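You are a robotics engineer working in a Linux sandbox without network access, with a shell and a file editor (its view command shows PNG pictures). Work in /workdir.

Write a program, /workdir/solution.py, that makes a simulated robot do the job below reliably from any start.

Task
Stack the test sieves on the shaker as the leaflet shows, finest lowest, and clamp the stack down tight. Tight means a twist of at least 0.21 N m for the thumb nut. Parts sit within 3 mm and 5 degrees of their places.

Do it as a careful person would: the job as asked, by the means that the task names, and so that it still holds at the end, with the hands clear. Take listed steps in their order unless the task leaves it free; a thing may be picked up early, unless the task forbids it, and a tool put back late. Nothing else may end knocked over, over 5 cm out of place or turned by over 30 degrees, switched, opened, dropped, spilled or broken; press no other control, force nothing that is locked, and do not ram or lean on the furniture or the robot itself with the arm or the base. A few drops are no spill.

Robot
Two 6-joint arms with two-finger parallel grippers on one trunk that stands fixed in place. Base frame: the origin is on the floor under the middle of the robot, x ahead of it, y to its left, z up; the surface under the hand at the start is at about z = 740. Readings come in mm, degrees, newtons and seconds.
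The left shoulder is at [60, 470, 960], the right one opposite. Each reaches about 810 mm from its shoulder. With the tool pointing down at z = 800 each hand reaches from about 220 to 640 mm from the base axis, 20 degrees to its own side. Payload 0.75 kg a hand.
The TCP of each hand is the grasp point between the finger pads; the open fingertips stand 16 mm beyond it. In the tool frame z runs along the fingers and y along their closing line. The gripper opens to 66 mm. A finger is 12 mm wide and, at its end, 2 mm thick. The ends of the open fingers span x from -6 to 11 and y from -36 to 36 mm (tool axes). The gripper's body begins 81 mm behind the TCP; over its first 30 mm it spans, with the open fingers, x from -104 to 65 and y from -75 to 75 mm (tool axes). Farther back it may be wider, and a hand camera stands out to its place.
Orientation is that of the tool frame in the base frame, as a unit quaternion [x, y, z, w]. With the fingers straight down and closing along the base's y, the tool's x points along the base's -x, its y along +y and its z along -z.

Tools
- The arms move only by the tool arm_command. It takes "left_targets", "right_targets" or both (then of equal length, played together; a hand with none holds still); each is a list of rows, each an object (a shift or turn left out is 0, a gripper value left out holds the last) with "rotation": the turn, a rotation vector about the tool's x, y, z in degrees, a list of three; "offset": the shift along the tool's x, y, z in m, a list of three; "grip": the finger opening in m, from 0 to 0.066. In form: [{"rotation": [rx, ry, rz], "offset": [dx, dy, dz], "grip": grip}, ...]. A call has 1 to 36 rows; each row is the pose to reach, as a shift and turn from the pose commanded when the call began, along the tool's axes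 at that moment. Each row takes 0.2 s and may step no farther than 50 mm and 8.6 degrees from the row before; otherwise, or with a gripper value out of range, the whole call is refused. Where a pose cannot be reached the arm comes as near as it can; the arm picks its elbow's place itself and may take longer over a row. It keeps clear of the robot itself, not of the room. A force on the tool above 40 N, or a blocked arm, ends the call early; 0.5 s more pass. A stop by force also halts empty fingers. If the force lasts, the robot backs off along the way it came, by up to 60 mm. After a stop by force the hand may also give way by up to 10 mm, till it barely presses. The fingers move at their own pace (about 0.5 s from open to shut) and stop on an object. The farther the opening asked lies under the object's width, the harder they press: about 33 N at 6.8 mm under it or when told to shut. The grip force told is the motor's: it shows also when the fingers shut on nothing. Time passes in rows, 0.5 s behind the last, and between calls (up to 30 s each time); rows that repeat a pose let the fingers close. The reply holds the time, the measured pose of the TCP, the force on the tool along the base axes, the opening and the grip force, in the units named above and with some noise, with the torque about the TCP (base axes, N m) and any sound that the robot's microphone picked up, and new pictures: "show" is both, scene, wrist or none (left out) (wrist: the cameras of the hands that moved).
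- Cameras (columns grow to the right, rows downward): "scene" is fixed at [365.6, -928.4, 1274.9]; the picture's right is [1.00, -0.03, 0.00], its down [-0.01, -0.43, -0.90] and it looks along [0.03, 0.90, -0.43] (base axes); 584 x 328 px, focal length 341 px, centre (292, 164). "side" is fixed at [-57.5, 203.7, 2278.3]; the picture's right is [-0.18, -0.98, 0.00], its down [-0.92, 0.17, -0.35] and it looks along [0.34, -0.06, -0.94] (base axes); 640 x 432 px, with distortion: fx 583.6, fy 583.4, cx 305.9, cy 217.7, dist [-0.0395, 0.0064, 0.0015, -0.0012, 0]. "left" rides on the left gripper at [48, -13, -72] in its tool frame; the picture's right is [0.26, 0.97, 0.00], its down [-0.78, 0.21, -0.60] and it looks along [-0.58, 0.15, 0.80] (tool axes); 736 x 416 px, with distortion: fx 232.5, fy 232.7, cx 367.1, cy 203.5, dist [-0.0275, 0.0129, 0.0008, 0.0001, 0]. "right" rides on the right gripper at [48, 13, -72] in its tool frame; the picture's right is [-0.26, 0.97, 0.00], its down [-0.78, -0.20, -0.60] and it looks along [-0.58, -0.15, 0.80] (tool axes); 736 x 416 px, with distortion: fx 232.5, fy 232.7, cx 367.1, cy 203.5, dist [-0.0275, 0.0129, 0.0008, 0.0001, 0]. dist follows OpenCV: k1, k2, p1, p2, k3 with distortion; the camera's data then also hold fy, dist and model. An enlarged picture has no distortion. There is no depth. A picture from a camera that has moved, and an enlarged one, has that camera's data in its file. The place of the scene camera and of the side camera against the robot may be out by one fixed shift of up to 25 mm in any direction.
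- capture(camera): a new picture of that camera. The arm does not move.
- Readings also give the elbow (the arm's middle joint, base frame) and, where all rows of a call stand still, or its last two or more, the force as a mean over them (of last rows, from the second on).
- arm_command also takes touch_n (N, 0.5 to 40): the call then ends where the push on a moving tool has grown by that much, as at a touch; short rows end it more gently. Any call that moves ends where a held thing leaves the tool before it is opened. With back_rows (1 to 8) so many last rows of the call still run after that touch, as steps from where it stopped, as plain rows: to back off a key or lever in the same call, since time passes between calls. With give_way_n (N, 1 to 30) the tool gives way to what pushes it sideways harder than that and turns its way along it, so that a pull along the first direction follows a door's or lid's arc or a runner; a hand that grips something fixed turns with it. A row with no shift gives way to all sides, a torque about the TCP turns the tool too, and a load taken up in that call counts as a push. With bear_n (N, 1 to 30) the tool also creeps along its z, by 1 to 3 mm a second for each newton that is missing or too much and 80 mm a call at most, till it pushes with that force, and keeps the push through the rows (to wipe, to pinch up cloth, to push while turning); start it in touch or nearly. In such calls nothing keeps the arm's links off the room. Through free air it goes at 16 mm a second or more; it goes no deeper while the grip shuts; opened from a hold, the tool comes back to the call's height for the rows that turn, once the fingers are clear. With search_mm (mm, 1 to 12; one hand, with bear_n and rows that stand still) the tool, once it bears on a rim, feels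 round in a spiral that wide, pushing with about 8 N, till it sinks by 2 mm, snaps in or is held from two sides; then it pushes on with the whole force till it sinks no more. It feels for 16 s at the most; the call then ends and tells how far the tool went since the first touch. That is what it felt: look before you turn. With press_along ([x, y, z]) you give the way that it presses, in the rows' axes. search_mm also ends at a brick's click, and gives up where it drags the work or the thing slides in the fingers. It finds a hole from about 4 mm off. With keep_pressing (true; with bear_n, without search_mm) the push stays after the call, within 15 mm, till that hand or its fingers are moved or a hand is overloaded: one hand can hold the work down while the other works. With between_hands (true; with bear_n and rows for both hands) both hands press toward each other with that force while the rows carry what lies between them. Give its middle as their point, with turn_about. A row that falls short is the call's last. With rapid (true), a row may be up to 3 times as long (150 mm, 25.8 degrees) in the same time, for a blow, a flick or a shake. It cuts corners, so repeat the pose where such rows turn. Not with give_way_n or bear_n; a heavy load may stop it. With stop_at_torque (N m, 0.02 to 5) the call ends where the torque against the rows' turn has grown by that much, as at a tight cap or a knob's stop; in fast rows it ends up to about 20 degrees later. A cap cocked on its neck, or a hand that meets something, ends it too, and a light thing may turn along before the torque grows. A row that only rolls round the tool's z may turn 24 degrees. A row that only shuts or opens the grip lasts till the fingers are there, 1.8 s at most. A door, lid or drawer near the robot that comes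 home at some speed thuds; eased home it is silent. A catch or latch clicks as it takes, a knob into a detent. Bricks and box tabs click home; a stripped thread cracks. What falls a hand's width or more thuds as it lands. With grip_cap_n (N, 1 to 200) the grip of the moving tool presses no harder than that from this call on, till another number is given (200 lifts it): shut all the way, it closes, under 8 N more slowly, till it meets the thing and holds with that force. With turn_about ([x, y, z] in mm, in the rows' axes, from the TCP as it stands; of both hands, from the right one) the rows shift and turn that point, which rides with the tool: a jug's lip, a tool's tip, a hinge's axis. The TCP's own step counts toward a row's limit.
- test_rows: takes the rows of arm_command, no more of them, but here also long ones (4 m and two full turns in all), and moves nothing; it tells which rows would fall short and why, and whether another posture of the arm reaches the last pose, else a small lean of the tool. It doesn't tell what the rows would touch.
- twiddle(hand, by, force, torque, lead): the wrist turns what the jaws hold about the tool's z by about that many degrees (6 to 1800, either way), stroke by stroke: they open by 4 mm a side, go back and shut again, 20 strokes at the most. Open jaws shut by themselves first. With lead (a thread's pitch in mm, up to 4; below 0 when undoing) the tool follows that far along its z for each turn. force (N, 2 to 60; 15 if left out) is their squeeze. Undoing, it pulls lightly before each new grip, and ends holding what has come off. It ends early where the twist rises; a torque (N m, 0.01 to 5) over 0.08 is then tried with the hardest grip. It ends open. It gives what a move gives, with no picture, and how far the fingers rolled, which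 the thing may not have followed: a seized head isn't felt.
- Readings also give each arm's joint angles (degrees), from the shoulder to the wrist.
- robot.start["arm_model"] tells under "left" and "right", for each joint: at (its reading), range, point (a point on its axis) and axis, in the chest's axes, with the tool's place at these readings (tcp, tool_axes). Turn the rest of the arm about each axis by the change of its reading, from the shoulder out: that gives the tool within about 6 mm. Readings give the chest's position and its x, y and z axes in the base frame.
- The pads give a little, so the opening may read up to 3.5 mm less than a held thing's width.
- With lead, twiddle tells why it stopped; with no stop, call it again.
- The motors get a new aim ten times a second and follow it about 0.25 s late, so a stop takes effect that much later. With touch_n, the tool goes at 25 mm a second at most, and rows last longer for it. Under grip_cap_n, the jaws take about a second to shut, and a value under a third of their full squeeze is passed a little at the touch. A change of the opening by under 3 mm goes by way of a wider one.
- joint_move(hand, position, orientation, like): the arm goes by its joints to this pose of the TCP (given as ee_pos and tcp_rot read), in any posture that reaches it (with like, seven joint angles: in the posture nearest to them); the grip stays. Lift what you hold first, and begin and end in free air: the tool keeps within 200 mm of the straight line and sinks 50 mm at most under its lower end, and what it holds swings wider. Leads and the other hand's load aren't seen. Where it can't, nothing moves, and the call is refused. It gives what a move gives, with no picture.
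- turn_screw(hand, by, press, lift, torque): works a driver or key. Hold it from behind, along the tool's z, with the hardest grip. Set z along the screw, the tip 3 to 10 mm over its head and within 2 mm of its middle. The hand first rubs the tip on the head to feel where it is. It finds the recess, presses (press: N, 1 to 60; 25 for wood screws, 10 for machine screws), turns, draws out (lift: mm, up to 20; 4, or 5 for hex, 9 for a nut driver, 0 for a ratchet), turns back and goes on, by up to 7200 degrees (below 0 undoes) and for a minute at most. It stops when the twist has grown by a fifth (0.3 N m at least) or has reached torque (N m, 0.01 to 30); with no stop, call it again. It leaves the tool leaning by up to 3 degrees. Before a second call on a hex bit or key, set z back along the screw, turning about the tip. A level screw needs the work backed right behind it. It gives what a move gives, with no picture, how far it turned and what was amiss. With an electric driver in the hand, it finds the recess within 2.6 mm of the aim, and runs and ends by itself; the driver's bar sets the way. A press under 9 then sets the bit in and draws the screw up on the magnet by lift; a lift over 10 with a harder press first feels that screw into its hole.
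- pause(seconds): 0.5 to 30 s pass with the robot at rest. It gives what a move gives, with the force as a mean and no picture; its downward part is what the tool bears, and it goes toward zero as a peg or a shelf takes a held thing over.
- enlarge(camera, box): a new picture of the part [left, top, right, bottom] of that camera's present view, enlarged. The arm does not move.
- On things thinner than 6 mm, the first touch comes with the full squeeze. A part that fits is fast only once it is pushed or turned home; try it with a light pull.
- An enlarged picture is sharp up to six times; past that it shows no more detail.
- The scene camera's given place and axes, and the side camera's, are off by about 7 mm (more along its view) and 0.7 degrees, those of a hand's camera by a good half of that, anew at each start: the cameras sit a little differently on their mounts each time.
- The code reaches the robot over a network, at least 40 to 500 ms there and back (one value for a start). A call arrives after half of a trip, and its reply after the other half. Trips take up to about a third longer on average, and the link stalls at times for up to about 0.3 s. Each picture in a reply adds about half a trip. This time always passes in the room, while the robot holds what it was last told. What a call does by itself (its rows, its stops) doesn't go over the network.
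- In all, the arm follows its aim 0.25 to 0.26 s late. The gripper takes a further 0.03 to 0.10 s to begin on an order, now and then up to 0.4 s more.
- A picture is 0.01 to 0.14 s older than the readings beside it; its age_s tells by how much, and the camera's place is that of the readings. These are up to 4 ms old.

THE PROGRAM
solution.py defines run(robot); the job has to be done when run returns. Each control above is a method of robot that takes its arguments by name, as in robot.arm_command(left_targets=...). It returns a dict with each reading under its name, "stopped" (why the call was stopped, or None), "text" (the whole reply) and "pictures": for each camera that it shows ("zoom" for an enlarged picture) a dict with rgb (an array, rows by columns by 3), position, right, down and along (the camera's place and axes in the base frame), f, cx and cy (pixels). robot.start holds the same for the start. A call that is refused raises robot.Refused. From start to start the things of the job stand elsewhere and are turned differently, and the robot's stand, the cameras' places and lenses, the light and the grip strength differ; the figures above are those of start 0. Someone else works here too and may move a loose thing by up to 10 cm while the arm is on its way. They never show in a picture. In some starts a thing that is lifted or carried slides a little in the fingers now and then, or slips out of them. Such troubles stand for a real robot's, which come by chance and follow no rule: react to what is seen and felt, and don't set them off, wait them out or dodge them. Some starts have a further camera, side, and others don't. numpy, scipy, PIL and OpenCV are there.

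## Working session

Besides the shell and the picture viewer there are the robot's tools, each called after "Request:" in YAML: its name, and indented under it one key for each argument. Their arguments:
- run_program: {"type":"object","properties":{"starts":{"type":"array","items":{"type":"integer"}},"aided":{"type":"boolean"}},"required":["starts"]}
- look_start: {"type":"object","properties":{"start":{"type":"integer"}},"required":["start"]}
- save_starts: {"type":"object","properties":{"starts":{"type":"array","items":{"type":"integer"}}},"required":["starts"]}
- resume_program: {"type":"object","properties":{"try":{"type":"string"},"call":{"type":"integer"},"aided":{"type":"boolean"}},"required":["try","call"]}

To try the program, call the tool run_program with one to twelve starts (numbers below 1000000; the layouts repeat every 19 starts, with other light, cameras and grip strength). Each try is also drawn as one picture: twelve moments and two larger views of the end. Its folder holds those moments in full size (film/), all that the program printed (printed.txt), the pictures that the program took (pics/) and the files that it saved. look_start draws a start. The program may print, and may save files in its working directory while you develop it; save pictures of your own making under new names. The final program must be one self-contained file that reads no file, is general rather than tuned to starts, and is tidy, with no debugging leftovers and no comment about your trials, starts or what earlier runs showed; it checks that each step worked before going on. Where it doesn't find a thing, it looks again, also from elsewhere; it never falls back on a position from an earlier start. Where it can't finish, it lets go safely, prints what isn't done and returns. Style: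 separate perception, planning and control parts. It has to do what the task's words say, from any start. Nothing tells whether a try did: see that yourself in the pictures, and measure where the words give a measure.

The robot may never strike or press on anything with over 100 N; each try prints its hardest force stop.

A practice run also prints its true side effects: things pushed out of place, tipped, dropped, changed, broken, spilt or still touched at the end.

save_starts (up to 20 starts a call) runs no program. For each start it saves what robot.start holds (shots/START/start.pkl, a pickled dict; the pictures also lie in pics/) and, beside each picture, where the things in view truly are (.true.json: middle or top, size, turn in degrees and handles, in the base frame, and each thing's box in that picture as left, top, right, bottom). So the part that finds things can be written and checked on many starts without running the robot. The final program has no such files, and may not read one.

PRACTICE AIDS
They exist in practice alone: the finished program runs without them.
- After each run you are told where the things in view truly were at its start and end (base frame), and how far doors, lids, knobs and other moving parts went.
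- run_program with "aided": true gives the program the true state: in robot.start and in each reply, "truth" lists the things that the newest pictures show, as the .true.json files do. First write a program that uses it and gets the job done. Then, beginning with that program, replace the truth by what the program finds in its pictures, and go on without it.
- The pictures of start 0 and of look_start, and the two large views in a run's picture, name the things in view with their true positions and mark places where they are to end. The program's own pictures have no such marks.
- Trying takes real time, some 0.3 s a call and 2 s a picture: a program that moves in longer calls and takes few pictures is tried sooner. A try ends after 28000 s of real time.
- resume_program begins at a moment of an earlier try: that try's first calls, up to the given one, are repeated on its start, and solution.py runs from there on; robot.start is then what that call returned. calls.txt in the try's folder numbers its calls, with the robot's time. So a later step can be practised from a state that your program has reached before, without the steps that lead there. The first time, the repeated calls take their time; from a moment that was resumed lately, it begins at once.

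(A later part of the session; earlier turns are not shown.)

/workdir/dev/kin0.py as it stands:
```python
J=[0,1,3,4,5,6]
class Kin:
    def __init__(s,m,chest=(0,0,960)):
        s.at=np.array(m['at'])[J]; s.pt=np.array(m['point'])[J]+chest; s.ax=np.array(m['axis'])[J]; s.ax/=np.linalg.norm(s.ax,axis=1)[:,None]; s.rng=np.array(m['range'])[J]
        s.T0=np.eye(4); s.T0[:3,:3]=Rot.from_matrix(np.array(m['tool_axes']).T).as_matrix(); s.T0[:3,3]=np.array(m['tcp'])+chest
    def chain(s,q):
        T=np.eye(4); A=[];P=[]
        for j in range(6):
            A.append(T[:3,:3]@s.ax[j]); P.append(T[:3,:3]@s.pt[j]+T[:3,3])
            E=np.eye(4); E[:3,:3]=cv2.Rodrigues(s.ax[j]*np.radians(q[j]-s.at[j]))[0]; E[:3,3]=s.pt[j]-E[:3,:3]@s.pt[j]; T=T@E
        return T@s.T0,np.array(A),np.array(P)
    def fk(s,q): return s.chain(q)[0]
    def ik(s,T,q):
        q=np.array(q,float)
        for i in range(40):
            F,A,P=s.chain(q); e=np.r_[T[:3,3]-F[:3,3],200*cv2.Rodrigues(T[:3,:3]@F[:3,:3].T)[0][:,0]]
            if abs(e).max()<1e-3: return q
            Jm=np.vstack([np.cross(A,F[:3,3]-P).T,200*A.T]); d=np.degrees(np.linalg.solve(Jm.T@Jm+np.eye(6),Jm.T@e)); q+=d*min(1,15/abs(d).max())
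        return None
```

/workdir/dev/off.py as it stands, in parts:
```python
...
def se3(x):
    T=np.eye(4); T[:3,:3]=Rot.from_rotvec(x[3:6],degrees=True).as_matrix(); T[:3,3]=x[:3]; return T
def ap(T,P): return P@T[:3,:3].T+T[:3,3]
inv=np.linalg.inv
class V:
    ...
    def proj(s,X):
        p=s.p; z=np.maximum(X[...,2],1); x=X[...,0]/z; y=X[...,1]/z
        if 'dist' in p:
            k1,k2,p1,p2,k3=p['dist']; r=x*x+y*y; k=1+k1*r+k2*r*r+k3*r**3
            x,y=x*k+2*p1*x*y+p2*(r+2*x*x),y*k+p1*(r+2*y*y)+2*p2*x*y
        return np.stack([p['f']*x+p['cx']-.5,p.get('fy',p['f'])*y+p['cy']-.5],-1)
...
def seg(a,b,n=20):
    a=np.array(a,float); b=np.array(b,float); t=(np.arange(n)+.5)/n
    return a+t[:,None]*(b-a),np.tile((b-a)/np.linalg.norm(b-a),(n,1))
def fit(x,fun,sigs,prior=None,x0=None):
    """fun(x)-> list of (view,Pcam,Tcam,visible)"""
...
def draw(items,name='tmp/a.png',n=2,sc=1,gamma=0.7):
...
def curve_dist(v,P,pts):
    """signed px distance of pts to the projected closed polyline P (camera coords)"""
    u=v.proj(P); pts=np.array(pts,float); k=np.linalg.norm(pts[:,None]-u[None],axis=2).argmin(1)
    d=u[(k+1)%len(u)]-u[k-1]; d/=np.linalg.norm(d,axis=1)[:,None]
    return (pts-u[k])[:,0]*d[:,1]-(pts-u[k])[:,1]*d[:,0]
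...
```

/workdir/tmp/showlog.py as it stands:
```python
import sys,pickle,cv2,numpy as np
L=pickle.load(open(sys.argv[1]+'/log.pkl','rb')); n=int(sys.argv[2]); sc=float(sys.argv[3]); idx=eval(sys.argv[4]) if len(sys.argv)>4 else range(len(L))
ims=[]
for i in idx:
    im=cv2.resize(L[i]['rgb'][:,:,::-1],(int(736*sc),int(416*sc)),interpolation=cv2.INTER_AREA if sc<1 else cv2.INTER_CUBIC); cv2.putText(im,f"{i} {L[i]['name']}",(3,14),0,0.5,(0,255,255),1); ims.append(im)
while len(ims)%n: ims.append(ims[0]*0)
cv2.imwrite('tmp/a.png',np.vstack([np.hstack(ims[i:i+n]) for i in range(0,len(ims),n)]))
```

```bash
cd /workdir; python3 tmp/showlog.py runs/006_start0 2 1 "[6,7,8,9,10,11]"; python3 - <<'E'
import cv2,numpy as np
a=cv2.imread('tmp/a.png'); cv2.imwrite('tmp/a.png',((a/255.)**0.5*255).astype(np.uint8))
E
```

```text
(no output)
```

View /workdir/tmp/a.png

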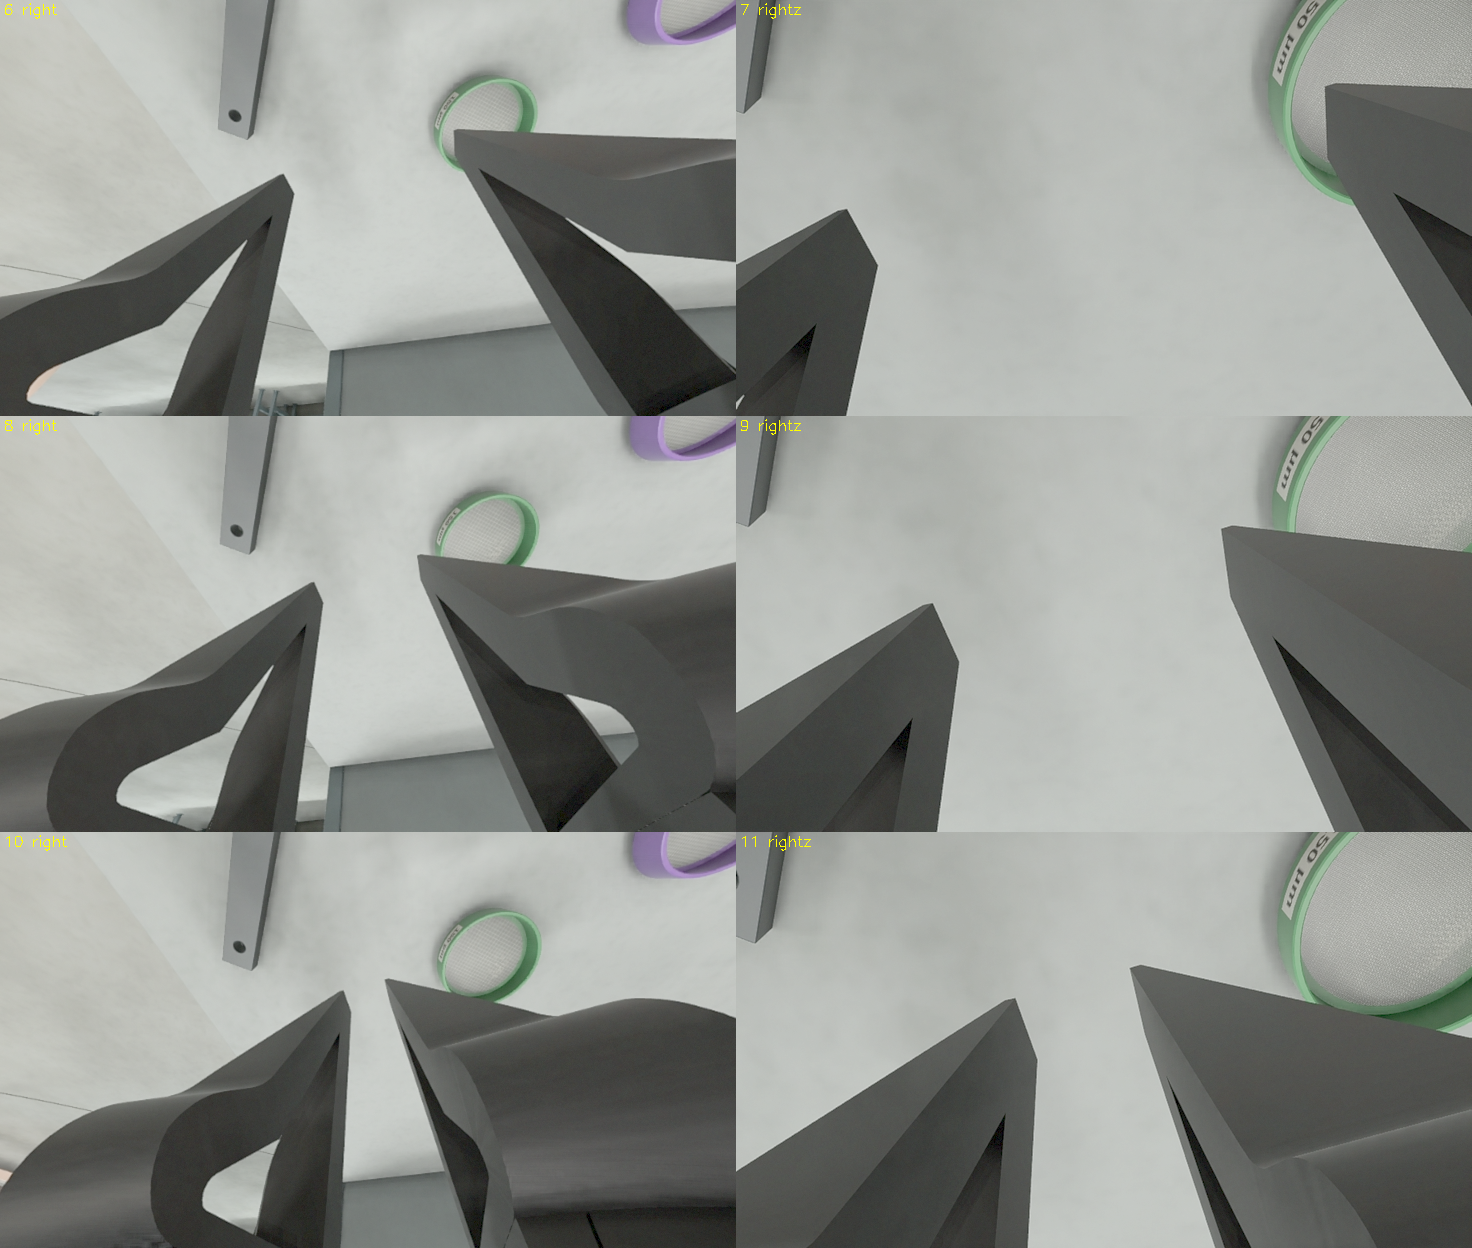

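```bash
cd /workdir; cat > tmp/g5.py <<'E'
import sys; sys.path.insert(0,'dev')
from off import *
L=pickle.load(open('runs/006_start0/log.pkl','rb'))
def tool(r,h):
    T=np.eye(4); T[:3,:3]=Rot.from_quat(r[h+'_tcp_rot']).as_matrix(); T[:3,3]=r[h+'_ee_pos']; return T
S=[pickle.load(open(f'shots/{s}/start.pkl','rb')) for s in range(19)]
X={}
for h in('left','right'):
    Xs=[inv(tool(d,h))@V(d['pictures'][h]).T for d in S]; X[h]=np.eye(4); X[h][:3,:3]=Rot.from_matrix([x[:3,:3] for x in Xs]).mean().as_matrix(); X[h][:3,3]=np.mean([x[:3,3] for x in Xs],0)
    print(h,X[h].round(4).tolist(),np.std([x[:3,3] for x in Xs],0),[d[h+'_gripper_width'] for d in S][:8])
# manual points, right camera
P={7:(66,(847,209),(877,265),(1325,86),(1328,159)),9:(40,(933,603),(959,662),(1222,529),(1230,595)),11:(16,(1015,998),(1037,1060),(1130,968),(1144,1031))}
def res(x):
    o=[]
    for k,(i,(w,*u)) in enumerate(P.items()):
        v=V(L[i]); pts=[(x[0],-w/2-x[2],x[3]),(x[1],-w/2-x[2],x[3]),(x[0],w/2+x[2],x[3]),(x[1],w/2+x[2],x[3])]
        o.append(v.proj(ap(inv(X['right'])@se3([0,x[4],0,*x[5:8]]),np.array(pts)))-(np.array(u)-[736,416*k]))
    return np.r_[np.ravel(o),x[5:8]]
r=least_squares(res,[6,-6,0,16,0,0,0,0]); print(r.x,abs(r.fun).max())
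def finger(d,w):
    xn,xf,y0,th,on,oy,fx,fy=d; o=[]
    for s in(-1,1):
        y=s*(w/2+y0); a=np.array([xn,y,16]); b=np.array([xf,y,16]); c=a+[0,s*th,0]
        o+=[seg(a+[-1,0,0],b+[1,0,0],8),seg(c+np.array([on,s*oy,-1])*1.5,c+np.array([on,s*oy,-1])*38,16),seg(b+np.array([fx,s*fy,-1])*1.5,b+np.array([fx,s*fy,-1])*42,16)]
    return np.vstack([a[0] for a in o]),np.vstack([a[1] for a in o])
G=[[(V(L[i]),'left',(66,40,16)[i//2]) for i in range(6)],[(V(L[i+6]),'right',(66,40,16)[i//2]) for i in range(6)]]
def fun(x):
    o=[]
    for k,g in enumerate(G):
        for v,h,w in g:
            Pp,Tn=finger(x[:8],w); T=inv(X[h]@se3(x[8+6*k:14+6*k])); o.append((v,ap(T,Pp),Tn@T[:3,:3].T,np.ones(len(Pp),bool)))
    return o
# edge directions from hand points
def res2(d):
    v=V(L[6]); T=inv(X['right'])@se3([0,r.x[4],r.x[3]-16,*r.x[5:8]]); o=[]
    for i,w,pts in((6,66,[(0,(130,273)),(1,(254,390)),(2,(720,139)),(3,(600,397))]),(10,16,[(0,(200,1077-832)),(1,(342,1200-832)),(2,(540,1013-832)),(3,(463,1200-832))])):
        for k,u in pts:
            s=-1 if k<2 else 1; t=np.linspace(0,70,700)[:,None]
            Q=np.array([r.x[0],s*(w/2+r.x[2]+1),16])+t*[d[0],s*d[1],-1] if k%2==0 else np.array([r.x[1],s*(w/2+r.x[2]),16])+t*[d[2],s*d[3],-1]
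            o.append(curve_dist(v,ap(T,Q),[u])[0])
    return o
d=least_squares(res2,[.3,.3,-.3,0]); print(d.x,d.fun)
x=np.r_[r.x[:3],1,d.x,np.zeros(12)]
x,*q=fit(x,fun,[20,15,10,8,6,4,3,2,1.5,1,1],prior=[.01]*8+[3,3,3,.4,.4,.4]*2); 
x,*q=fit(x,fun,[3,2,1.5,1,1,1],prior=[3]*8+[3,3,3,.4,.4,.4]*2); print(x[:8].round(3).tolist(),x[8:],q)
x0=x; O=[]
for s in range(19):
    for h in X:
        G=[[(V(S[s]['pictures'][h]),h,66)]]
        x,*q=fit(np.r_[x0[:8],np.zeros(6)],fun,[12,10,8,6,4,3,2,1.5,1,1],prior=[1e-3]*8+[3,3,3,.3,.3,.3]); T=X[h]@se3(x[8:]); O.append(np.r_[T[:3,3]-X[h][:3,3],x[11:],q[0]])
O=np.array(O); print(O[::2].mean(0),O[1::2].mean(0),O.std(0),O[:,6].min())
pickle.dump(X,open('tmp/X.pkl','wb'))
E
python3 tmp/g5.py; python3 tmp/showlog.py runs/006_start0 3 .85 "[12,14,16,13,15,17]"; python3 - <<'E'
import cv2,numpy as np
a=cv2.imread('tmp/a.png'); cv2.imwrite('tmp/a.png',((a/255.)**0.5*255).astype(np.uint8))
E
```

```text
left [[0.2563, -0.7758, -0.5766, 48.3109], [0.9666, 0.2057, 0.1529, -12.7368], [-0.0, -0.5966, 0.8026, -73.007], [0.0, 0.0, 0.0, 1.0]] [0.42 0.5  0.18] [66.0, 66.1, 66.2, 66.0, 66.0, 65.9, 65.8, 66.0]
right [[-0.2563, -0.7759, -0.5765, 48.2804], [0.9666, -0.206, -0.1525, 12.6765], [-0.0004, -0.5963, 0.8027, -72.8061], [0.0, 0.0, 0.0, 1.0]] [0.24 0.35 0.16] [66.2, 66.6, 66.1, 66.2, 66.2, 65.9, 65.9, 65.8]
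[13.32  3.45 -0.08  7.87  2.29  0.32 -0.1  -0.31] 1.95992656457625
[ 0.12  0.63 -0.41  0.13] [ 9.32 -1.12  4.38 -0.38 -6.8   1.56 -4.06  0.91]
[13.229, 3.313, -0.087, 2.025, 0.192, 0.444, -0.363, 0.1] [-1.46 -2.78  0.53  0.43  0.6   0.12 -1.63 -3.7   6.9   0.44 -0.3   0.24] [np.float64(0.9988276670574443), np.float64(0.17497306642709778), array([1.51, 1.51, 0.03, 0.22, 0.01, 0.01, 0.01, 0.  , 0.42, 1.2 , 0.87, 0.27, 0.12, 0.06, 0.41, 1.2 , 0.87, 0.27, 0.11, 0.05])]
[0.76 0.23 4.12 0.09 0.02 0.04 0.71] [ 1.09  0.08  3.02  0.06 -0.05  0.02  0.69] [2.06 0.92 4.18 0.08 0.09 0.17 0.23] 0.2875
```

View /workdir/tmp/a.png

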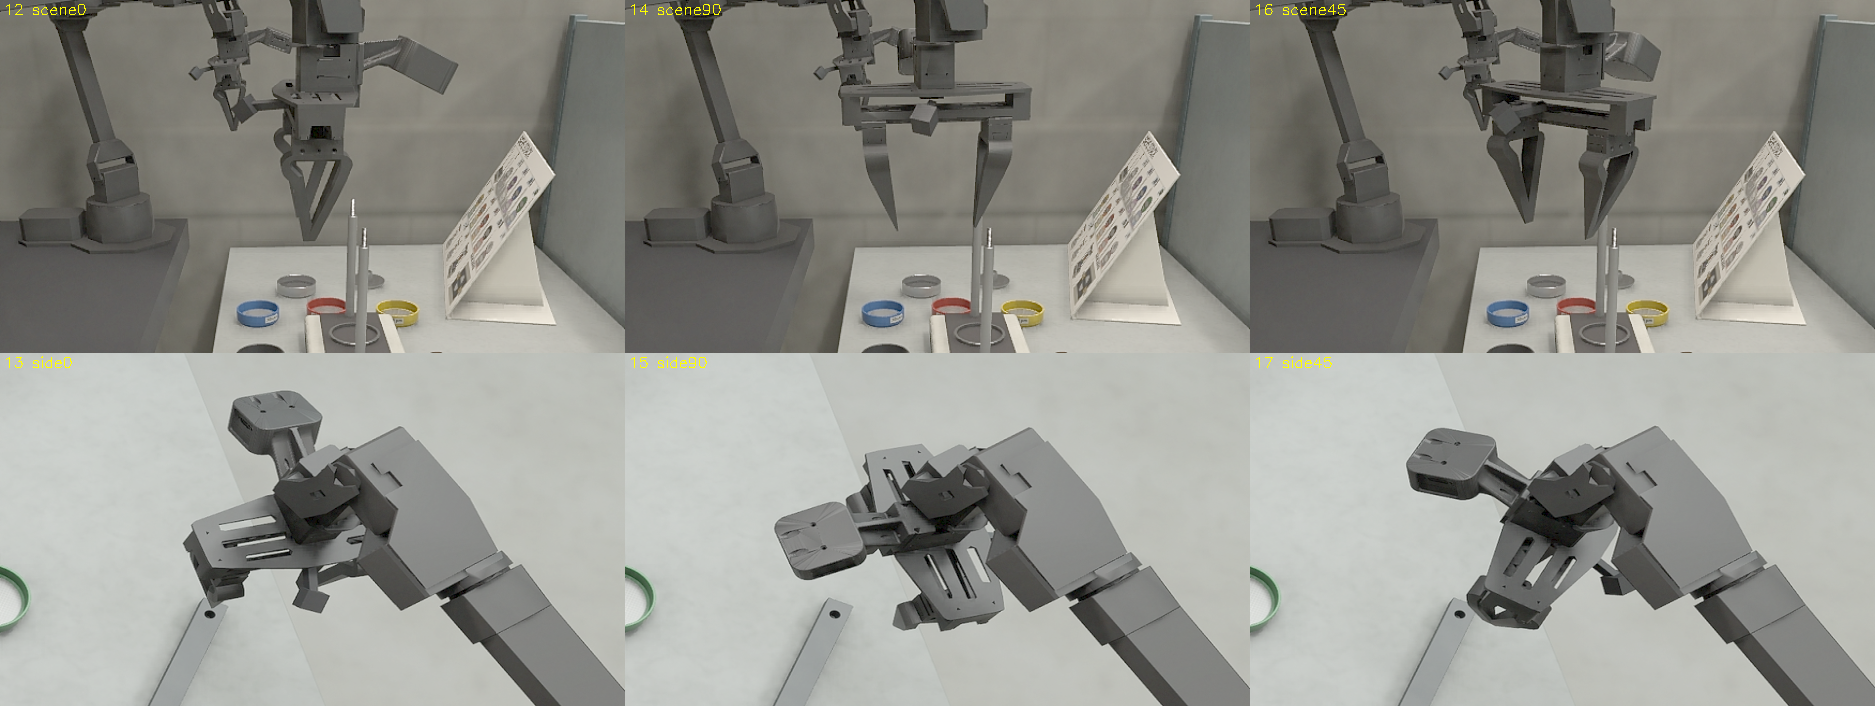

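```bash
cd /workdir; python3 - <<'E'
s=open('tmp/g5.py').read()
s=s[:s.index('# edge directions')]+'''
d0=np.array([5.5,-4.4,-.09,1.0,.3,.4,-.3,0.02])
def multi(d,n):
    best=[]
    for z in(-8,-4,0,4,8):
        best.append(fit(np.r_[d,[0,0,z,0,0,0]],fun,[8,6,4,3,2,1.5,1,1],prior=[1e-3]*8+[2,2,6,.3,.3,.3],x0=np.r_[d,np.zeros(6)]))
    return max(best,key=lambda b:b[1])
x=np.r_[13.229,3.313,-0.087,2.025,0.192,0.444,-0.363,0.1,-1.46,-2.78,0.53,0.43,0.6,0.12,-1.63,-3.7,6.9,0.44,-0.3,0.24]
x,*q=fit(x,fun,[2,1.5,1,1],prior=[3]*8+[3,3,3,.4,.4,.4]*2); print(q[:2])
# regauge: shift model so the camera offsets are small
sh=np.array([-8.,0,0]); x[:2]+=sh[0]
for k,h in enumerate(X): x[8+6*k:11+6*k]+=X[h][:3,:3].T@sh
x,*q=fit(x,fun,[1,1,1,1],prior=[1e-3,1,1,1,1,1,1,1]+[5,5,8,.3,.3,.3]*2,x0=np.r_[x[:8],np.zeros(12)]); print(x[:8].round(3).tolist(),x[8:],q[:2])
draw(fun(x)[6:10],n=2,gamma=.5)
x0=x; O=[]
for s in range(19):
    for h in X:
        G=[[(V(S[s]['pictures'][h]),h,66)]]
        x,*q=multi(x0[:8],1); T=X[h]@se3(x[8:]); O.append(np.r_[T[:3,3]-X[h][:3,3],x[8:],q[0]])
O=np.array(O); O=O[O[:,9]>.6]; print(len(O),O.mean(0),O.std(0))
pickle.dump(X,open('tmp/X.pkl','wb'))
'''
open('tmp/g5.py','w').write(s)
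E
python3 tmp/g5.py | tail -4
```

```text
[13.32  3.45 -0.08  7.87  2.29  0.32 -0.1  -0.31] 1.95992656457625
[np.float64(0.9988276670574443), np.float64(0.17492022416395908)]
[5.227, -4.675, -0.083, 2.091, 0.203, 0.442, -0.351, 0.099] [-3.18  2.59  4.96 -0.07  0.42  0.04  0.15  1.76 11.35 -0.04 -0.14  0.31] [np.float64(0.9988290398126464), np.float64(0.17511317492134607)]
36 [-2.97  0.28  2.07  0.15  1.13  3.42 -0.08 -0.02  0.06  0.97] [2.81 1.91 4.36 1.87 1.99 4.83 0.09 0.12 0.27 0.04]
```

```bash
cd /workdir; cat > tmp/f2.py <<'E'
import sys; sys.path.insert(0,'dev')
from off import *
exec(open('dev/kin0.py').read())
for s in(0,16):
  M=pickle.load(open(f'runs/005_start{s}/moves.pkl','rb')); S=pickle.load(open(f'shots/{s}/start.pkl','rb'))
  for h in('left','right'):
    K=Kin(S['arm_model'][h]); D=[]; 
    for hh,n,T,q,r in M:
        if hh!=h: continue
        F=np.eye(4); F[:3,:3]=Rot.from_quat(r[h+'_tcp_rot']).as_matrix(); F[:3,3]=r[h+'_ee_pos']; qm=K.ik(F,q); _,A,P=K.chain(qm)
        tau=-(np.cross(A,F[:3,3]-P)@r[h+'_wrist_force']/1000+A@r[h+'_ft_torque']); D.append((T,q,qm,tau,n))
    c=se3([300,0,1060,0,0,0])
    def lag(e): return np.array([K.ik(c@se3(e)@inv(c)@T,q)-qm for T,q,qm,_,_ in D])
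    l0=lag(np.zeros(6)); dl=np.stack([(lag(e*.1)-l0)/.1 for e in np.eye(6)],-1); tau=np.array([d[3] for d in D])
    f=lambda x:(l0+dl@x[:6]-tau*x[6:12]).ravel()
    r=least_squares(f,np.r_[np.zeros(6),np.ones(6)],loss='soft_l1',f_scale=.1); l=l0+dl@r.x[:6]
    print(s,h,'E',r.x[:6],'deg/Nm',r.x[6:],'res',f(r.x).reshape(-1,6).std(0),'corr',np.array([np.corrcoef(l[:,j],tau[:,j])[0,1] for j in range(6)]))
    qs=np.array([d[2] for d in D]); dq=np.diff(qs,axis=0)
    for j in range(6):
        for nm in('view','step'):
            m=np.array([d[4]==nm for d in D[1:]]); a=l[1:][m&(dq[:,j]>(2 if nm=='view' else .05)),j]; b=l[1:][m&(dq[:,j]<-(2 if nm=='view' else .05)),j]
            if len(a) and len(b): print(f'   j{j}{nm[0]} +{a.mean():.2f}±{a.std():.2f} {b.mean():.2f}±{b.std():.2f}',end='')
    print()
E
python3 tmp/f2.py
```

```text
0 left E [ 1.17 -0.98 -1.77  0.14  0.38 -0.  ] deg/Nm [ 0.35  0.06  0.17  0.02 -0.05  2.46] res [0.17 0.53 0.25 0.22 0.22 0.2 ] corr [ 0.53 -0.03  0.82 -0.07 -0.27  0.7 ]
   j0v +0.12±0.24 -0.02±0.16   j0s +0.25±0.03 -0.20±0.07   j1v +0.68±0.24 -0.22±0.25   j1s +0.22±0.53 -0.50±0.42   j2v +-0.10±0.43 -0.77±0.35   j2s +0.30±0.24 -0.27±0.36   j3v +-0.41±0.47 -0.20±0.40   j3s +-0.01±0.06 0.09±0.05   j4v +0.24±0.35 -0.08±0.21   j4s +-0.02±0.11 -0.18±0.13   j5v +0.42±0.36 -0.17±0.37   j5s +0.16±0.13 -0.19±0.07
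0 right E [-0.59 -0.94  4.69  0.74  0.01 -0.03] deg/Nm [ 0.34  0.02  0.21  0.07 -0.02  5.12] res [0.21 0.46 0.23 0.3  0.27 0.27] corr [ 0.61  0.02  0.88  0.04 -0.38  0.88]
   j0v +0.16±0.23 -0.19±0.13   j1v +0.12±0.20 -0.86±0.41   j2v +0.27±0.27 -0.69±0.26   j3v +0.07±0.41 0.01±0.32   j4v +0.15±0.18 -0.41±0.20   j5v +0.49±0.33 -0.50±0.19
16 left E [-0.13 -1.56 -0.59 -0.    0.25  0.04] deg/Nm [ 0.52 -0.05  0.15  0.07 -0.04  2.79] res [0.25 0.49 0.32 0.3  0.26 0.27] corr [ 0.55 -0.11  0.75 -0.03 -0.13  0.71]
   j0v +0.45±0.38 -0.05±0.23   j0s +0.31±0.23 -0.30±0.10   j1v +0.55±0.25 -0.38±0.32   j1s +0.25±0.41 -0.49±0.33   j2v +-0.09±0.34 -0.82±0.36   j2s +0.28±0.34 -0.31±0.33   j3v +-0.52±0.50 -0.62±0.44   j3s +0.04±0.03 0.12±0.04   j4v +0.42±0.20 -0.01±0.37   j4s +-0.08±0.14 -0.22±0.16   j5v +0.83±0.34 0.02±0.38   j5s +0.10±0.26 -0.21±0.14
16 right E [-0.34 -0.38  4.22  0.57  0.17 -0.08] deg/Nm [ 0.32  0.    0.26  0.41 -0.03  4.33] res [0.27 0.53 0.37 0.26 0.3  0.26] corr [ 0.49  0.04  0.8   0.13 -0.23  0.88]
   j0v +0.19±0.24 -0.25±0.15   j1v +0.05±0.33 -0.90±0.45   j2v +0.37±0.43 -0.62±0.45   j3v +0.16±0.32 -0.00±0.29   j4v +0.21±0.20 -0.33±0.30   j5v +0.50±0.26 -0.44±0.19
```

```bash
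cd /workdir; ls; ls dev tmp runs; cat dev/base.py; cat dev/kin0.py; cat dev/off.py
```

```text
dev
pics
runs
shots
solution.py
start0
tmp
dev:
base.py
e1.py
e2.py
e3.py
e4.py
kin0.py
off.py

runs:
002_start0
003_start0
004_start0
005_start0
005_start16
006_start0

tmp:
X.pkl
a.png
b.png
c1.py
c2.py
cal0.pkl
cal16.pkl
camerr.py
f1.py
f2.py
g1.py
g2.py
g3.py
g4.py
g5.py
grid.py
lay.py
m_scene0.png
m_scene1.png
m_scene2.png
m_side0.png
m_side1.png
m_side2.png
mont.py
o0
o16
shakers.pkl
showlog.py
import numpy as np, cv2, pickle, os, time
from scipy.spatial.transform import Rotation as Rot
np.set_printoptions(precision=2,suppress=True,linewidth=200)
def down(yaw=0,lean=0,side=0):
    return Rot.from_euler('z',yaw,degrees=True)*Rot.from_quat([0,1,0,0])*Rot.from_euler('y',lean,degrees=True)*Rot.from_euler('x',side,degrees=True)
class Rig:
    def __init__(s,robot):
        s.robot=robot; s.r=robot.start; s.log=[]
    def pose(s,h): return np.array(s.r[h+'_ee_pos']),Rot.from_quat(s.r[h+'_tcp_rot'])
    def cmd(s,**k):
        s.r=s.robot.arm_command(**k); return s.r
    def move(s,h,p,R,grip=None,step=30,astep=7,hold=0,**k):
        p0,R0=s.pose(h)
        d=R0.inv().apply(np.array(p,float)-p0); w=(R0.inv()*R).as_rotvec(degrees=True)
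        n=int(max(1,np.ceil(np.linalg.norm(d)/step),np.ceil(np.linalg.norm(w)/astep)))
        rows=[dict(offset=list(d*i/n/1000),rotation=list(w*i/n)) for i in range(1,n+1)]
        rows+=[dict(rows[-1]) for _ in range(hold)]
        if grip is not None:
            for r in rows: r['grip']=grip/1000
        s.cmd(**{h+'_targets':rows},**k)
        p1,R1=s.pose(h)
        print(h,'t',s.r['time'],'err',p1-p,(R1*R.inv()).as_rotvec(degrees=True),'F',s.r[h+'_wrist_force'],'w',s.r[h+'_gripper_width'],s.r['stopped'])
    def keep(s,name,r,cam):
        p=dict(r['pictures'][cam]); p['read']={k:v for k,v in s.r.items() if k not in('pictures','text')}; p['name']=name
        s.log.append(p); return p
    def cap(s,cam,name=''):
        return s.keep(name or cam,s.robot.capture(camera=cam),cam)
    def zoom(s,cam,box,name=''):
        return s.keep(name or cam+'z',s.robot.enlarge(camera=cam,box=[float(b) for b in box]),'zoom')
    def zoom_at(s,cam,pic,P,half,name=''):
        d=np.array(P)-pic['position']; z=d@pic['along']
        u=pic['cx']+pic['f']*(d@pic['right'])/z; v=pic['cy']+pic['f']*(d@pic['down'])/z; a=half*pic['f']/z
        H,W=pic['rgb'].shape[:2]
        return s.zoom(cam,[max(0,u-a),max(0,v-a*H/W),min(W,u+a),min(H,v+a*H/W)],name)
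    def save(s):
        pickle.dump(s.log,open('log.pkl','wb'))
J=[0,1,3,4,5,6]
class Kin:
    def __init__(s,m,chest=(0,0,960)):
        s.at=np.array(m['at'])[J]; s.pt=np.array(m['point'])[J]+chest; s.ax=np.array(m['axis'])[J]; s.ax/=np.linalg.norm(s.ax,axis=1)[:,None]; s.rng=np.array(m['range'])[J]
        s.T0=np.eye(4); s.T0[:3,:3]=Rot.from_matrix(np.array(m['tool_axes']).T).as_matrix(); s.T0[:3,3]=np.array(m['tcp'])+chest
    def chain(s,q):
        T=np.eye(4); A=[];P=[]
        for j in range(6):
            A.append(T[:3,:3]@s.ax[j]); P.append(T[:3,:3]@s.pt[j]+T[:3,3])
            E=np.eye(4); E[:3,:3]=cv2.Rodrigues(s.ax[j]*np.radians(q[j]-s.at[j]))[0]; E[:3,3]=s.pt[j]-E[:3,:3]@s.pt[j]; T=T@E
        return T@s.T0,np.array(A),np.array(P)
    def fk(s,q): return s.chain(q)[0]
    def ik(s,T,q):
        q=np.array(q,float)
        for i in range(40):
            F,A,P=s.chain(q); e=np.r_[T[:3,3]-F[:3,3],200*cv2.Rodrigues(T[:3,:3]@F[:3,:3].T)[0][:,0]]
            if abs(e).max()<1e-3: return q
            Jm=np.vstack([np.cross(A,F[:3,3]-P).T,200*A.T]); d=np.degrees(np.linalg.solve(Jm.T@Jm+np.eye(6),Jm.T@e)); q+=d*min(1,15/abs(d).max())
        return None
"""offline measuring helpers"""
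import numpy as np, cv2, pickle, json
from scipy.spatial.transform import Rotation as Rot
from scipy.ndimage import gaussian_filter1d
np.set_printoptions(precision=2,suppress=True,linewidth=200)
def se3(x):
    T=np.eye(4); T[:3,:3]=Rot.from_rotvec(x[3:6],degrees=True).as_matrix(); T[:3,3]=x[:3]; return T
def ap(T,P): return P@T[:3,:3].T+T[:3,3]
inv=np.linalg.inv
class V:
    def __init__(s,p):
        s.p=p; s.rgb=p['rgb']; s.T=np.eye(4); s.T[:3,:3]=Rot.from_matrix(np.c_[p['right'],p['down'],p['along']]).as_matrix(); s.T[:3,3]=p['position']
        s.L=np.sqrt(s.rgb.astype(np.float32)+8)*16; s.H,s.W=s.rgb.shape[:2]
    def proj(s,X):
        p=s.p; z=np.maximum(X[...,2],1); x=X[...,0]/z; y=X[...,1]/z
        if 'dist' in p:
            k1,k2,p1,p2,k3=p['dist']; r=x*x+y*y; k=1+k1*r+k2*r*r+k3*r**3
            x,y=x*k+2*p1*x*y+p2*(r+2*x*x),y*k+p1*(r+2*y*y)+2*p2*x*y
        return np.stack([p['f']*x+p['cx']-.5,p.get('fy',p['f'])*y+p['cy']-.5],-1)
    def ray(s,u):
        p=s.p; u=np.atleast_2d(np.array(u,float))+.5
        K=np.array([[p['f'],0,p['cx']],[0,p.get('fy',p['f']),p['cy']],[0,0,1]])
        x=cv2.undistortPoints(u[:,None],K,np.array(p.get('dist',np.zeros(5)),float))[:,0]
        return np.c_[x,np.ones(len(x))]
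    def prof(s,uv,n,w,sig=1.0):
        t=np.c_[-n[:,1],n[:,0]]; a=np.arange(-w-4,w+5); acc=0
        for b in (-2,-1,0,1,2):
            q=(uv[:,None]+a[None,:,None]*n[:,None]+b*t[:,None]).astype(np.float32)
            acc=acc+cv2.remap(s.L,q[...,0],q[...,1],cv2.INTER_LINEAR,borderMode=cv2.BORDER_REPLICATE)
        d=gaussian_filter1d(acc/5,sig,axis=1,order=1)
        return np.linalg.norm(d,axis=-1)[:,3:-3]
    def snap(s,uv,n,sg,sig=1.0):
        w=int(np.ceil(2.5*sg)); g=s.prof(uv,n,w,sig); c=g[:,1:-1]
        pk=(c>=g[:,:-2])&(c>g[:,2:])&(c>1.2)
        off=np.arange(-w,w+1)+0.5*(g[:,:-2]-g[:,2:])/np.minimum(g[:,:-2]-2*c+g[:,2:],-1e-6)*pk
        sc=pk*c/(c+4)*np.exp(-0.5*(off/sg)**2); k=sc.argmax(1); i=np.arange(len(k))
        return off[i,k],sc[i,k]
def circ(r,z,n=90,c=(0,0)):
    a=np.arange(n)*2*np.pi/n; return np.c_[c[0]+r*np.cos(a),c[1]+r*np.sin(a),0*a+z],np.c_[-np.sin(a),np.cos(a),0*a]
def seg(a,b,n=20):
    a=np.array(a,float); b=np.array(b,float); t=(np.arange(n)+.5)/n
    return a+t[:,None]*(b-a),np.tile((b-a)/np.linalg.norm(b-a),(n,1))
def fit(x,fun,sigs,prior=None,x0=None):
    """fun(x)-> list of (view,Pcam,Tcam,visible)"""
    x=np.array(x,float); x0=x.copy() if x0 is None else x0; pr=np.zeros(len(x))+1e-6 if prior is None else 1/np.array(prior,float)**2
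    for sg in sigs:
        M=[]
        for v,P,Tn,vis in fun(x):
            uv=v.proj(P); d=v.proj(P+0.1*Tn)-uv; d/=np.linalg.norm(d,axis=1)[:,None]+1e-9; n=np.c_[d[:,1],-d[:,0]]
            ok=vis&(uv[:,0]>3)&(uv[:,0]<v.W-4)&(uv[:,1]>3)&(uv[:,1]<v.H-4)&(P[:,2]>5)
            o,sc=v.snap(uv,n,sg); M.append((uv+o[:,None]*n,n,sc*ok,ok))
        res=lambda x:np.concatenate([((v.proj(P)-m[0])*m[1]).sum(1) for (v,P,_,_),m in zip(fun(x),M)])
        w0=np.concatenate([m[2] for m in M]); r=res(x)
        J=np.array([(res(x+e*1e-3)-r)/1e-3 for e in np.eye(len(x))]).T; dx=0*x
        for it in range(4):
            w=w0/(1+((r+J@dx)/max(.5,sg/3))**2)
            H=J.T@(J*w[:,None])+np.diag(pr); dx=-np.linalg.solve(H,J.T@(w*r)+pr*(x-x0))
        x=x+dx
    ok=np.concatenate([m[3] for m in M])
    fit.H=H; return x,(w0[ok]>0.2).mean(),np.sqrt((w*r*r).sum()/w.sum()),np.sqrt(np.diag(np.linalg.inv(H)))
def draw(items,name='tmp/a.png',n=2,sc=1,gamma=0.7):
    ims={}
    for v,P,_,vis in items:
        if id(v) not in ims: ims[id(v)]=cv2.resize(((v.rgb[:,:,::-1]/255.)**gamma*255).astype(np.uint8),None,fx=sc,fy=sc,interpolation=cv2.INTER_CUBIC)
        for u in (v.proj(P)[vis&(P[:,2]>5)]+.5)*sc-.5:
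            if abs(u).max()<1e4: cv2.circle(ims[id(v)],(int(round(u[0])),int(round(u[1]))),1,(0,0,255),-1)
    L=list(ims.values()); h=max(i.shape[0] for i in L); w=max(i.shape[1] for i in L)
    L=[cv2.copyMakeBorder(i,0,h-i.shape[0],0,w-i.shape[1],0) for i in L]
    while len(L)%n: L.append(L[0]*0)
    cv2.imwrite(name,np.vstack([np.hstack(L[i:i+n]) for i in range(0,len(L),n)]))
def through(P,eye,r,z):
    t=(z-P[:,2])/(eye[2]-P[:,2]); q=P[:,:2]+t[:,None]*(eye[:2]-P[:,:2]); return np.linalg.norm(q,axis=1)<r
def facing(P,eye): return ((eye[:2]-P[:,:2])*P[:,:2]).sum(1)>0
from scipy.optimize import least_squares
def curve_dist(v,P,pts):
    """signed px distance of pts to the projected closed polyline P (camera coords)"""
    u=v.proj(P); pts=np.array(pts,float); k=np.linalg.norm(pts[:,None]-u[None],axis=2).argmin(1)
    d=u[(k+1)%len(u)]-u[k-1]; d/=np.linalg.norm(d,axis=1)[:,None]
    return (pts-u[k])[:,0]*d[:,1]-(pts-u[k])[:,1]*d[:,0]
def sieve(T,v,n=60,d=(36,33,-15.7,-18,.45,38.5)):
    eye=inv(T)[:3,3]; ri,rm,zm,zs,ch,RO=d; out=[]
    for r,s in ((ri,-1),(RO,1)):
        lo,Tn=circ(r,-ch,n); hi,_=circ(r-s*ch,0,n); nr=np.c_[s*lo[:,:2]/r,np.ones(n)]
        out.append((np.where((((eye-lo)*nr).sum(1)>0)[:,None],lo,hi),Tn,np.ones(n,bool)))
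    a=circ(rm,zm,n); out.append((*a,through(a[0],eye,ri-.5,0)))
    a=circ(RO,zs,n); out.append((*a,facing(a[0],eye)))
    return [(v,ap(T,P),Tn@T[:3,:3].T,vis) for P,Tn,vis in out]
def truth(s):
    import glob; T={}
    for f in glob.glob(f'shots/{s}/pics/*.true.json'):
        for t in json.load(open(f))['things']: T[(t['name'],tuple(t['centre']))]=t
    return list(T.values())
def shaker(T,v,d=(0,0,0,786,49.5,94.5,36,40,792,78,7.5,957,4,983)):
    _,_,_,zd,hx,hy,ri,ro,zr,py,pr,zs,sr,zt=d; eye=inv(T)[:3,3]; o=[]; al=lambda a:(*a,np.ones(len(a[0]),bool))
    o+=[al(circ(ri,zr,30)),al(circ(ro,zr,30))]
    K=[(hx,hy),(hx,-hy),(-hx,-hy),(-hx,hy)]
    for i in range(4): o.append(al(seg((*K[i],zd),(*K[i-1],zd),15)))
    for s in(-1,1):
        c=np.array([0,s*py]); e=eye[:2]-c; n=np.array([-e[1],e[0]])/np.linalg.norm(e)
        for k in(-1,1): o.append(al(seg((*(c+k*n*pr),zd),(*(c+k*n*pr),zs),15)))
    return [(v,ap(T,P),Tn@T[:3,:3].T,vis) for P,Tn,vis in o]
def field(v,sig):
    g=cv2.GaussianBlur(v.L,(0,0),sig); gx=cv2.Sobel(g,5,1,0)/8; gy=cv2.Sobel(g,5,0,1)/8
    a=(gx*gx-gy*gy).sum(2); b=(2*gx*gy).sum(2); m=np.hypot(a,b)**.5
    return (a+1j*b)/(m*m+1e-6)*m/(m+6)
```

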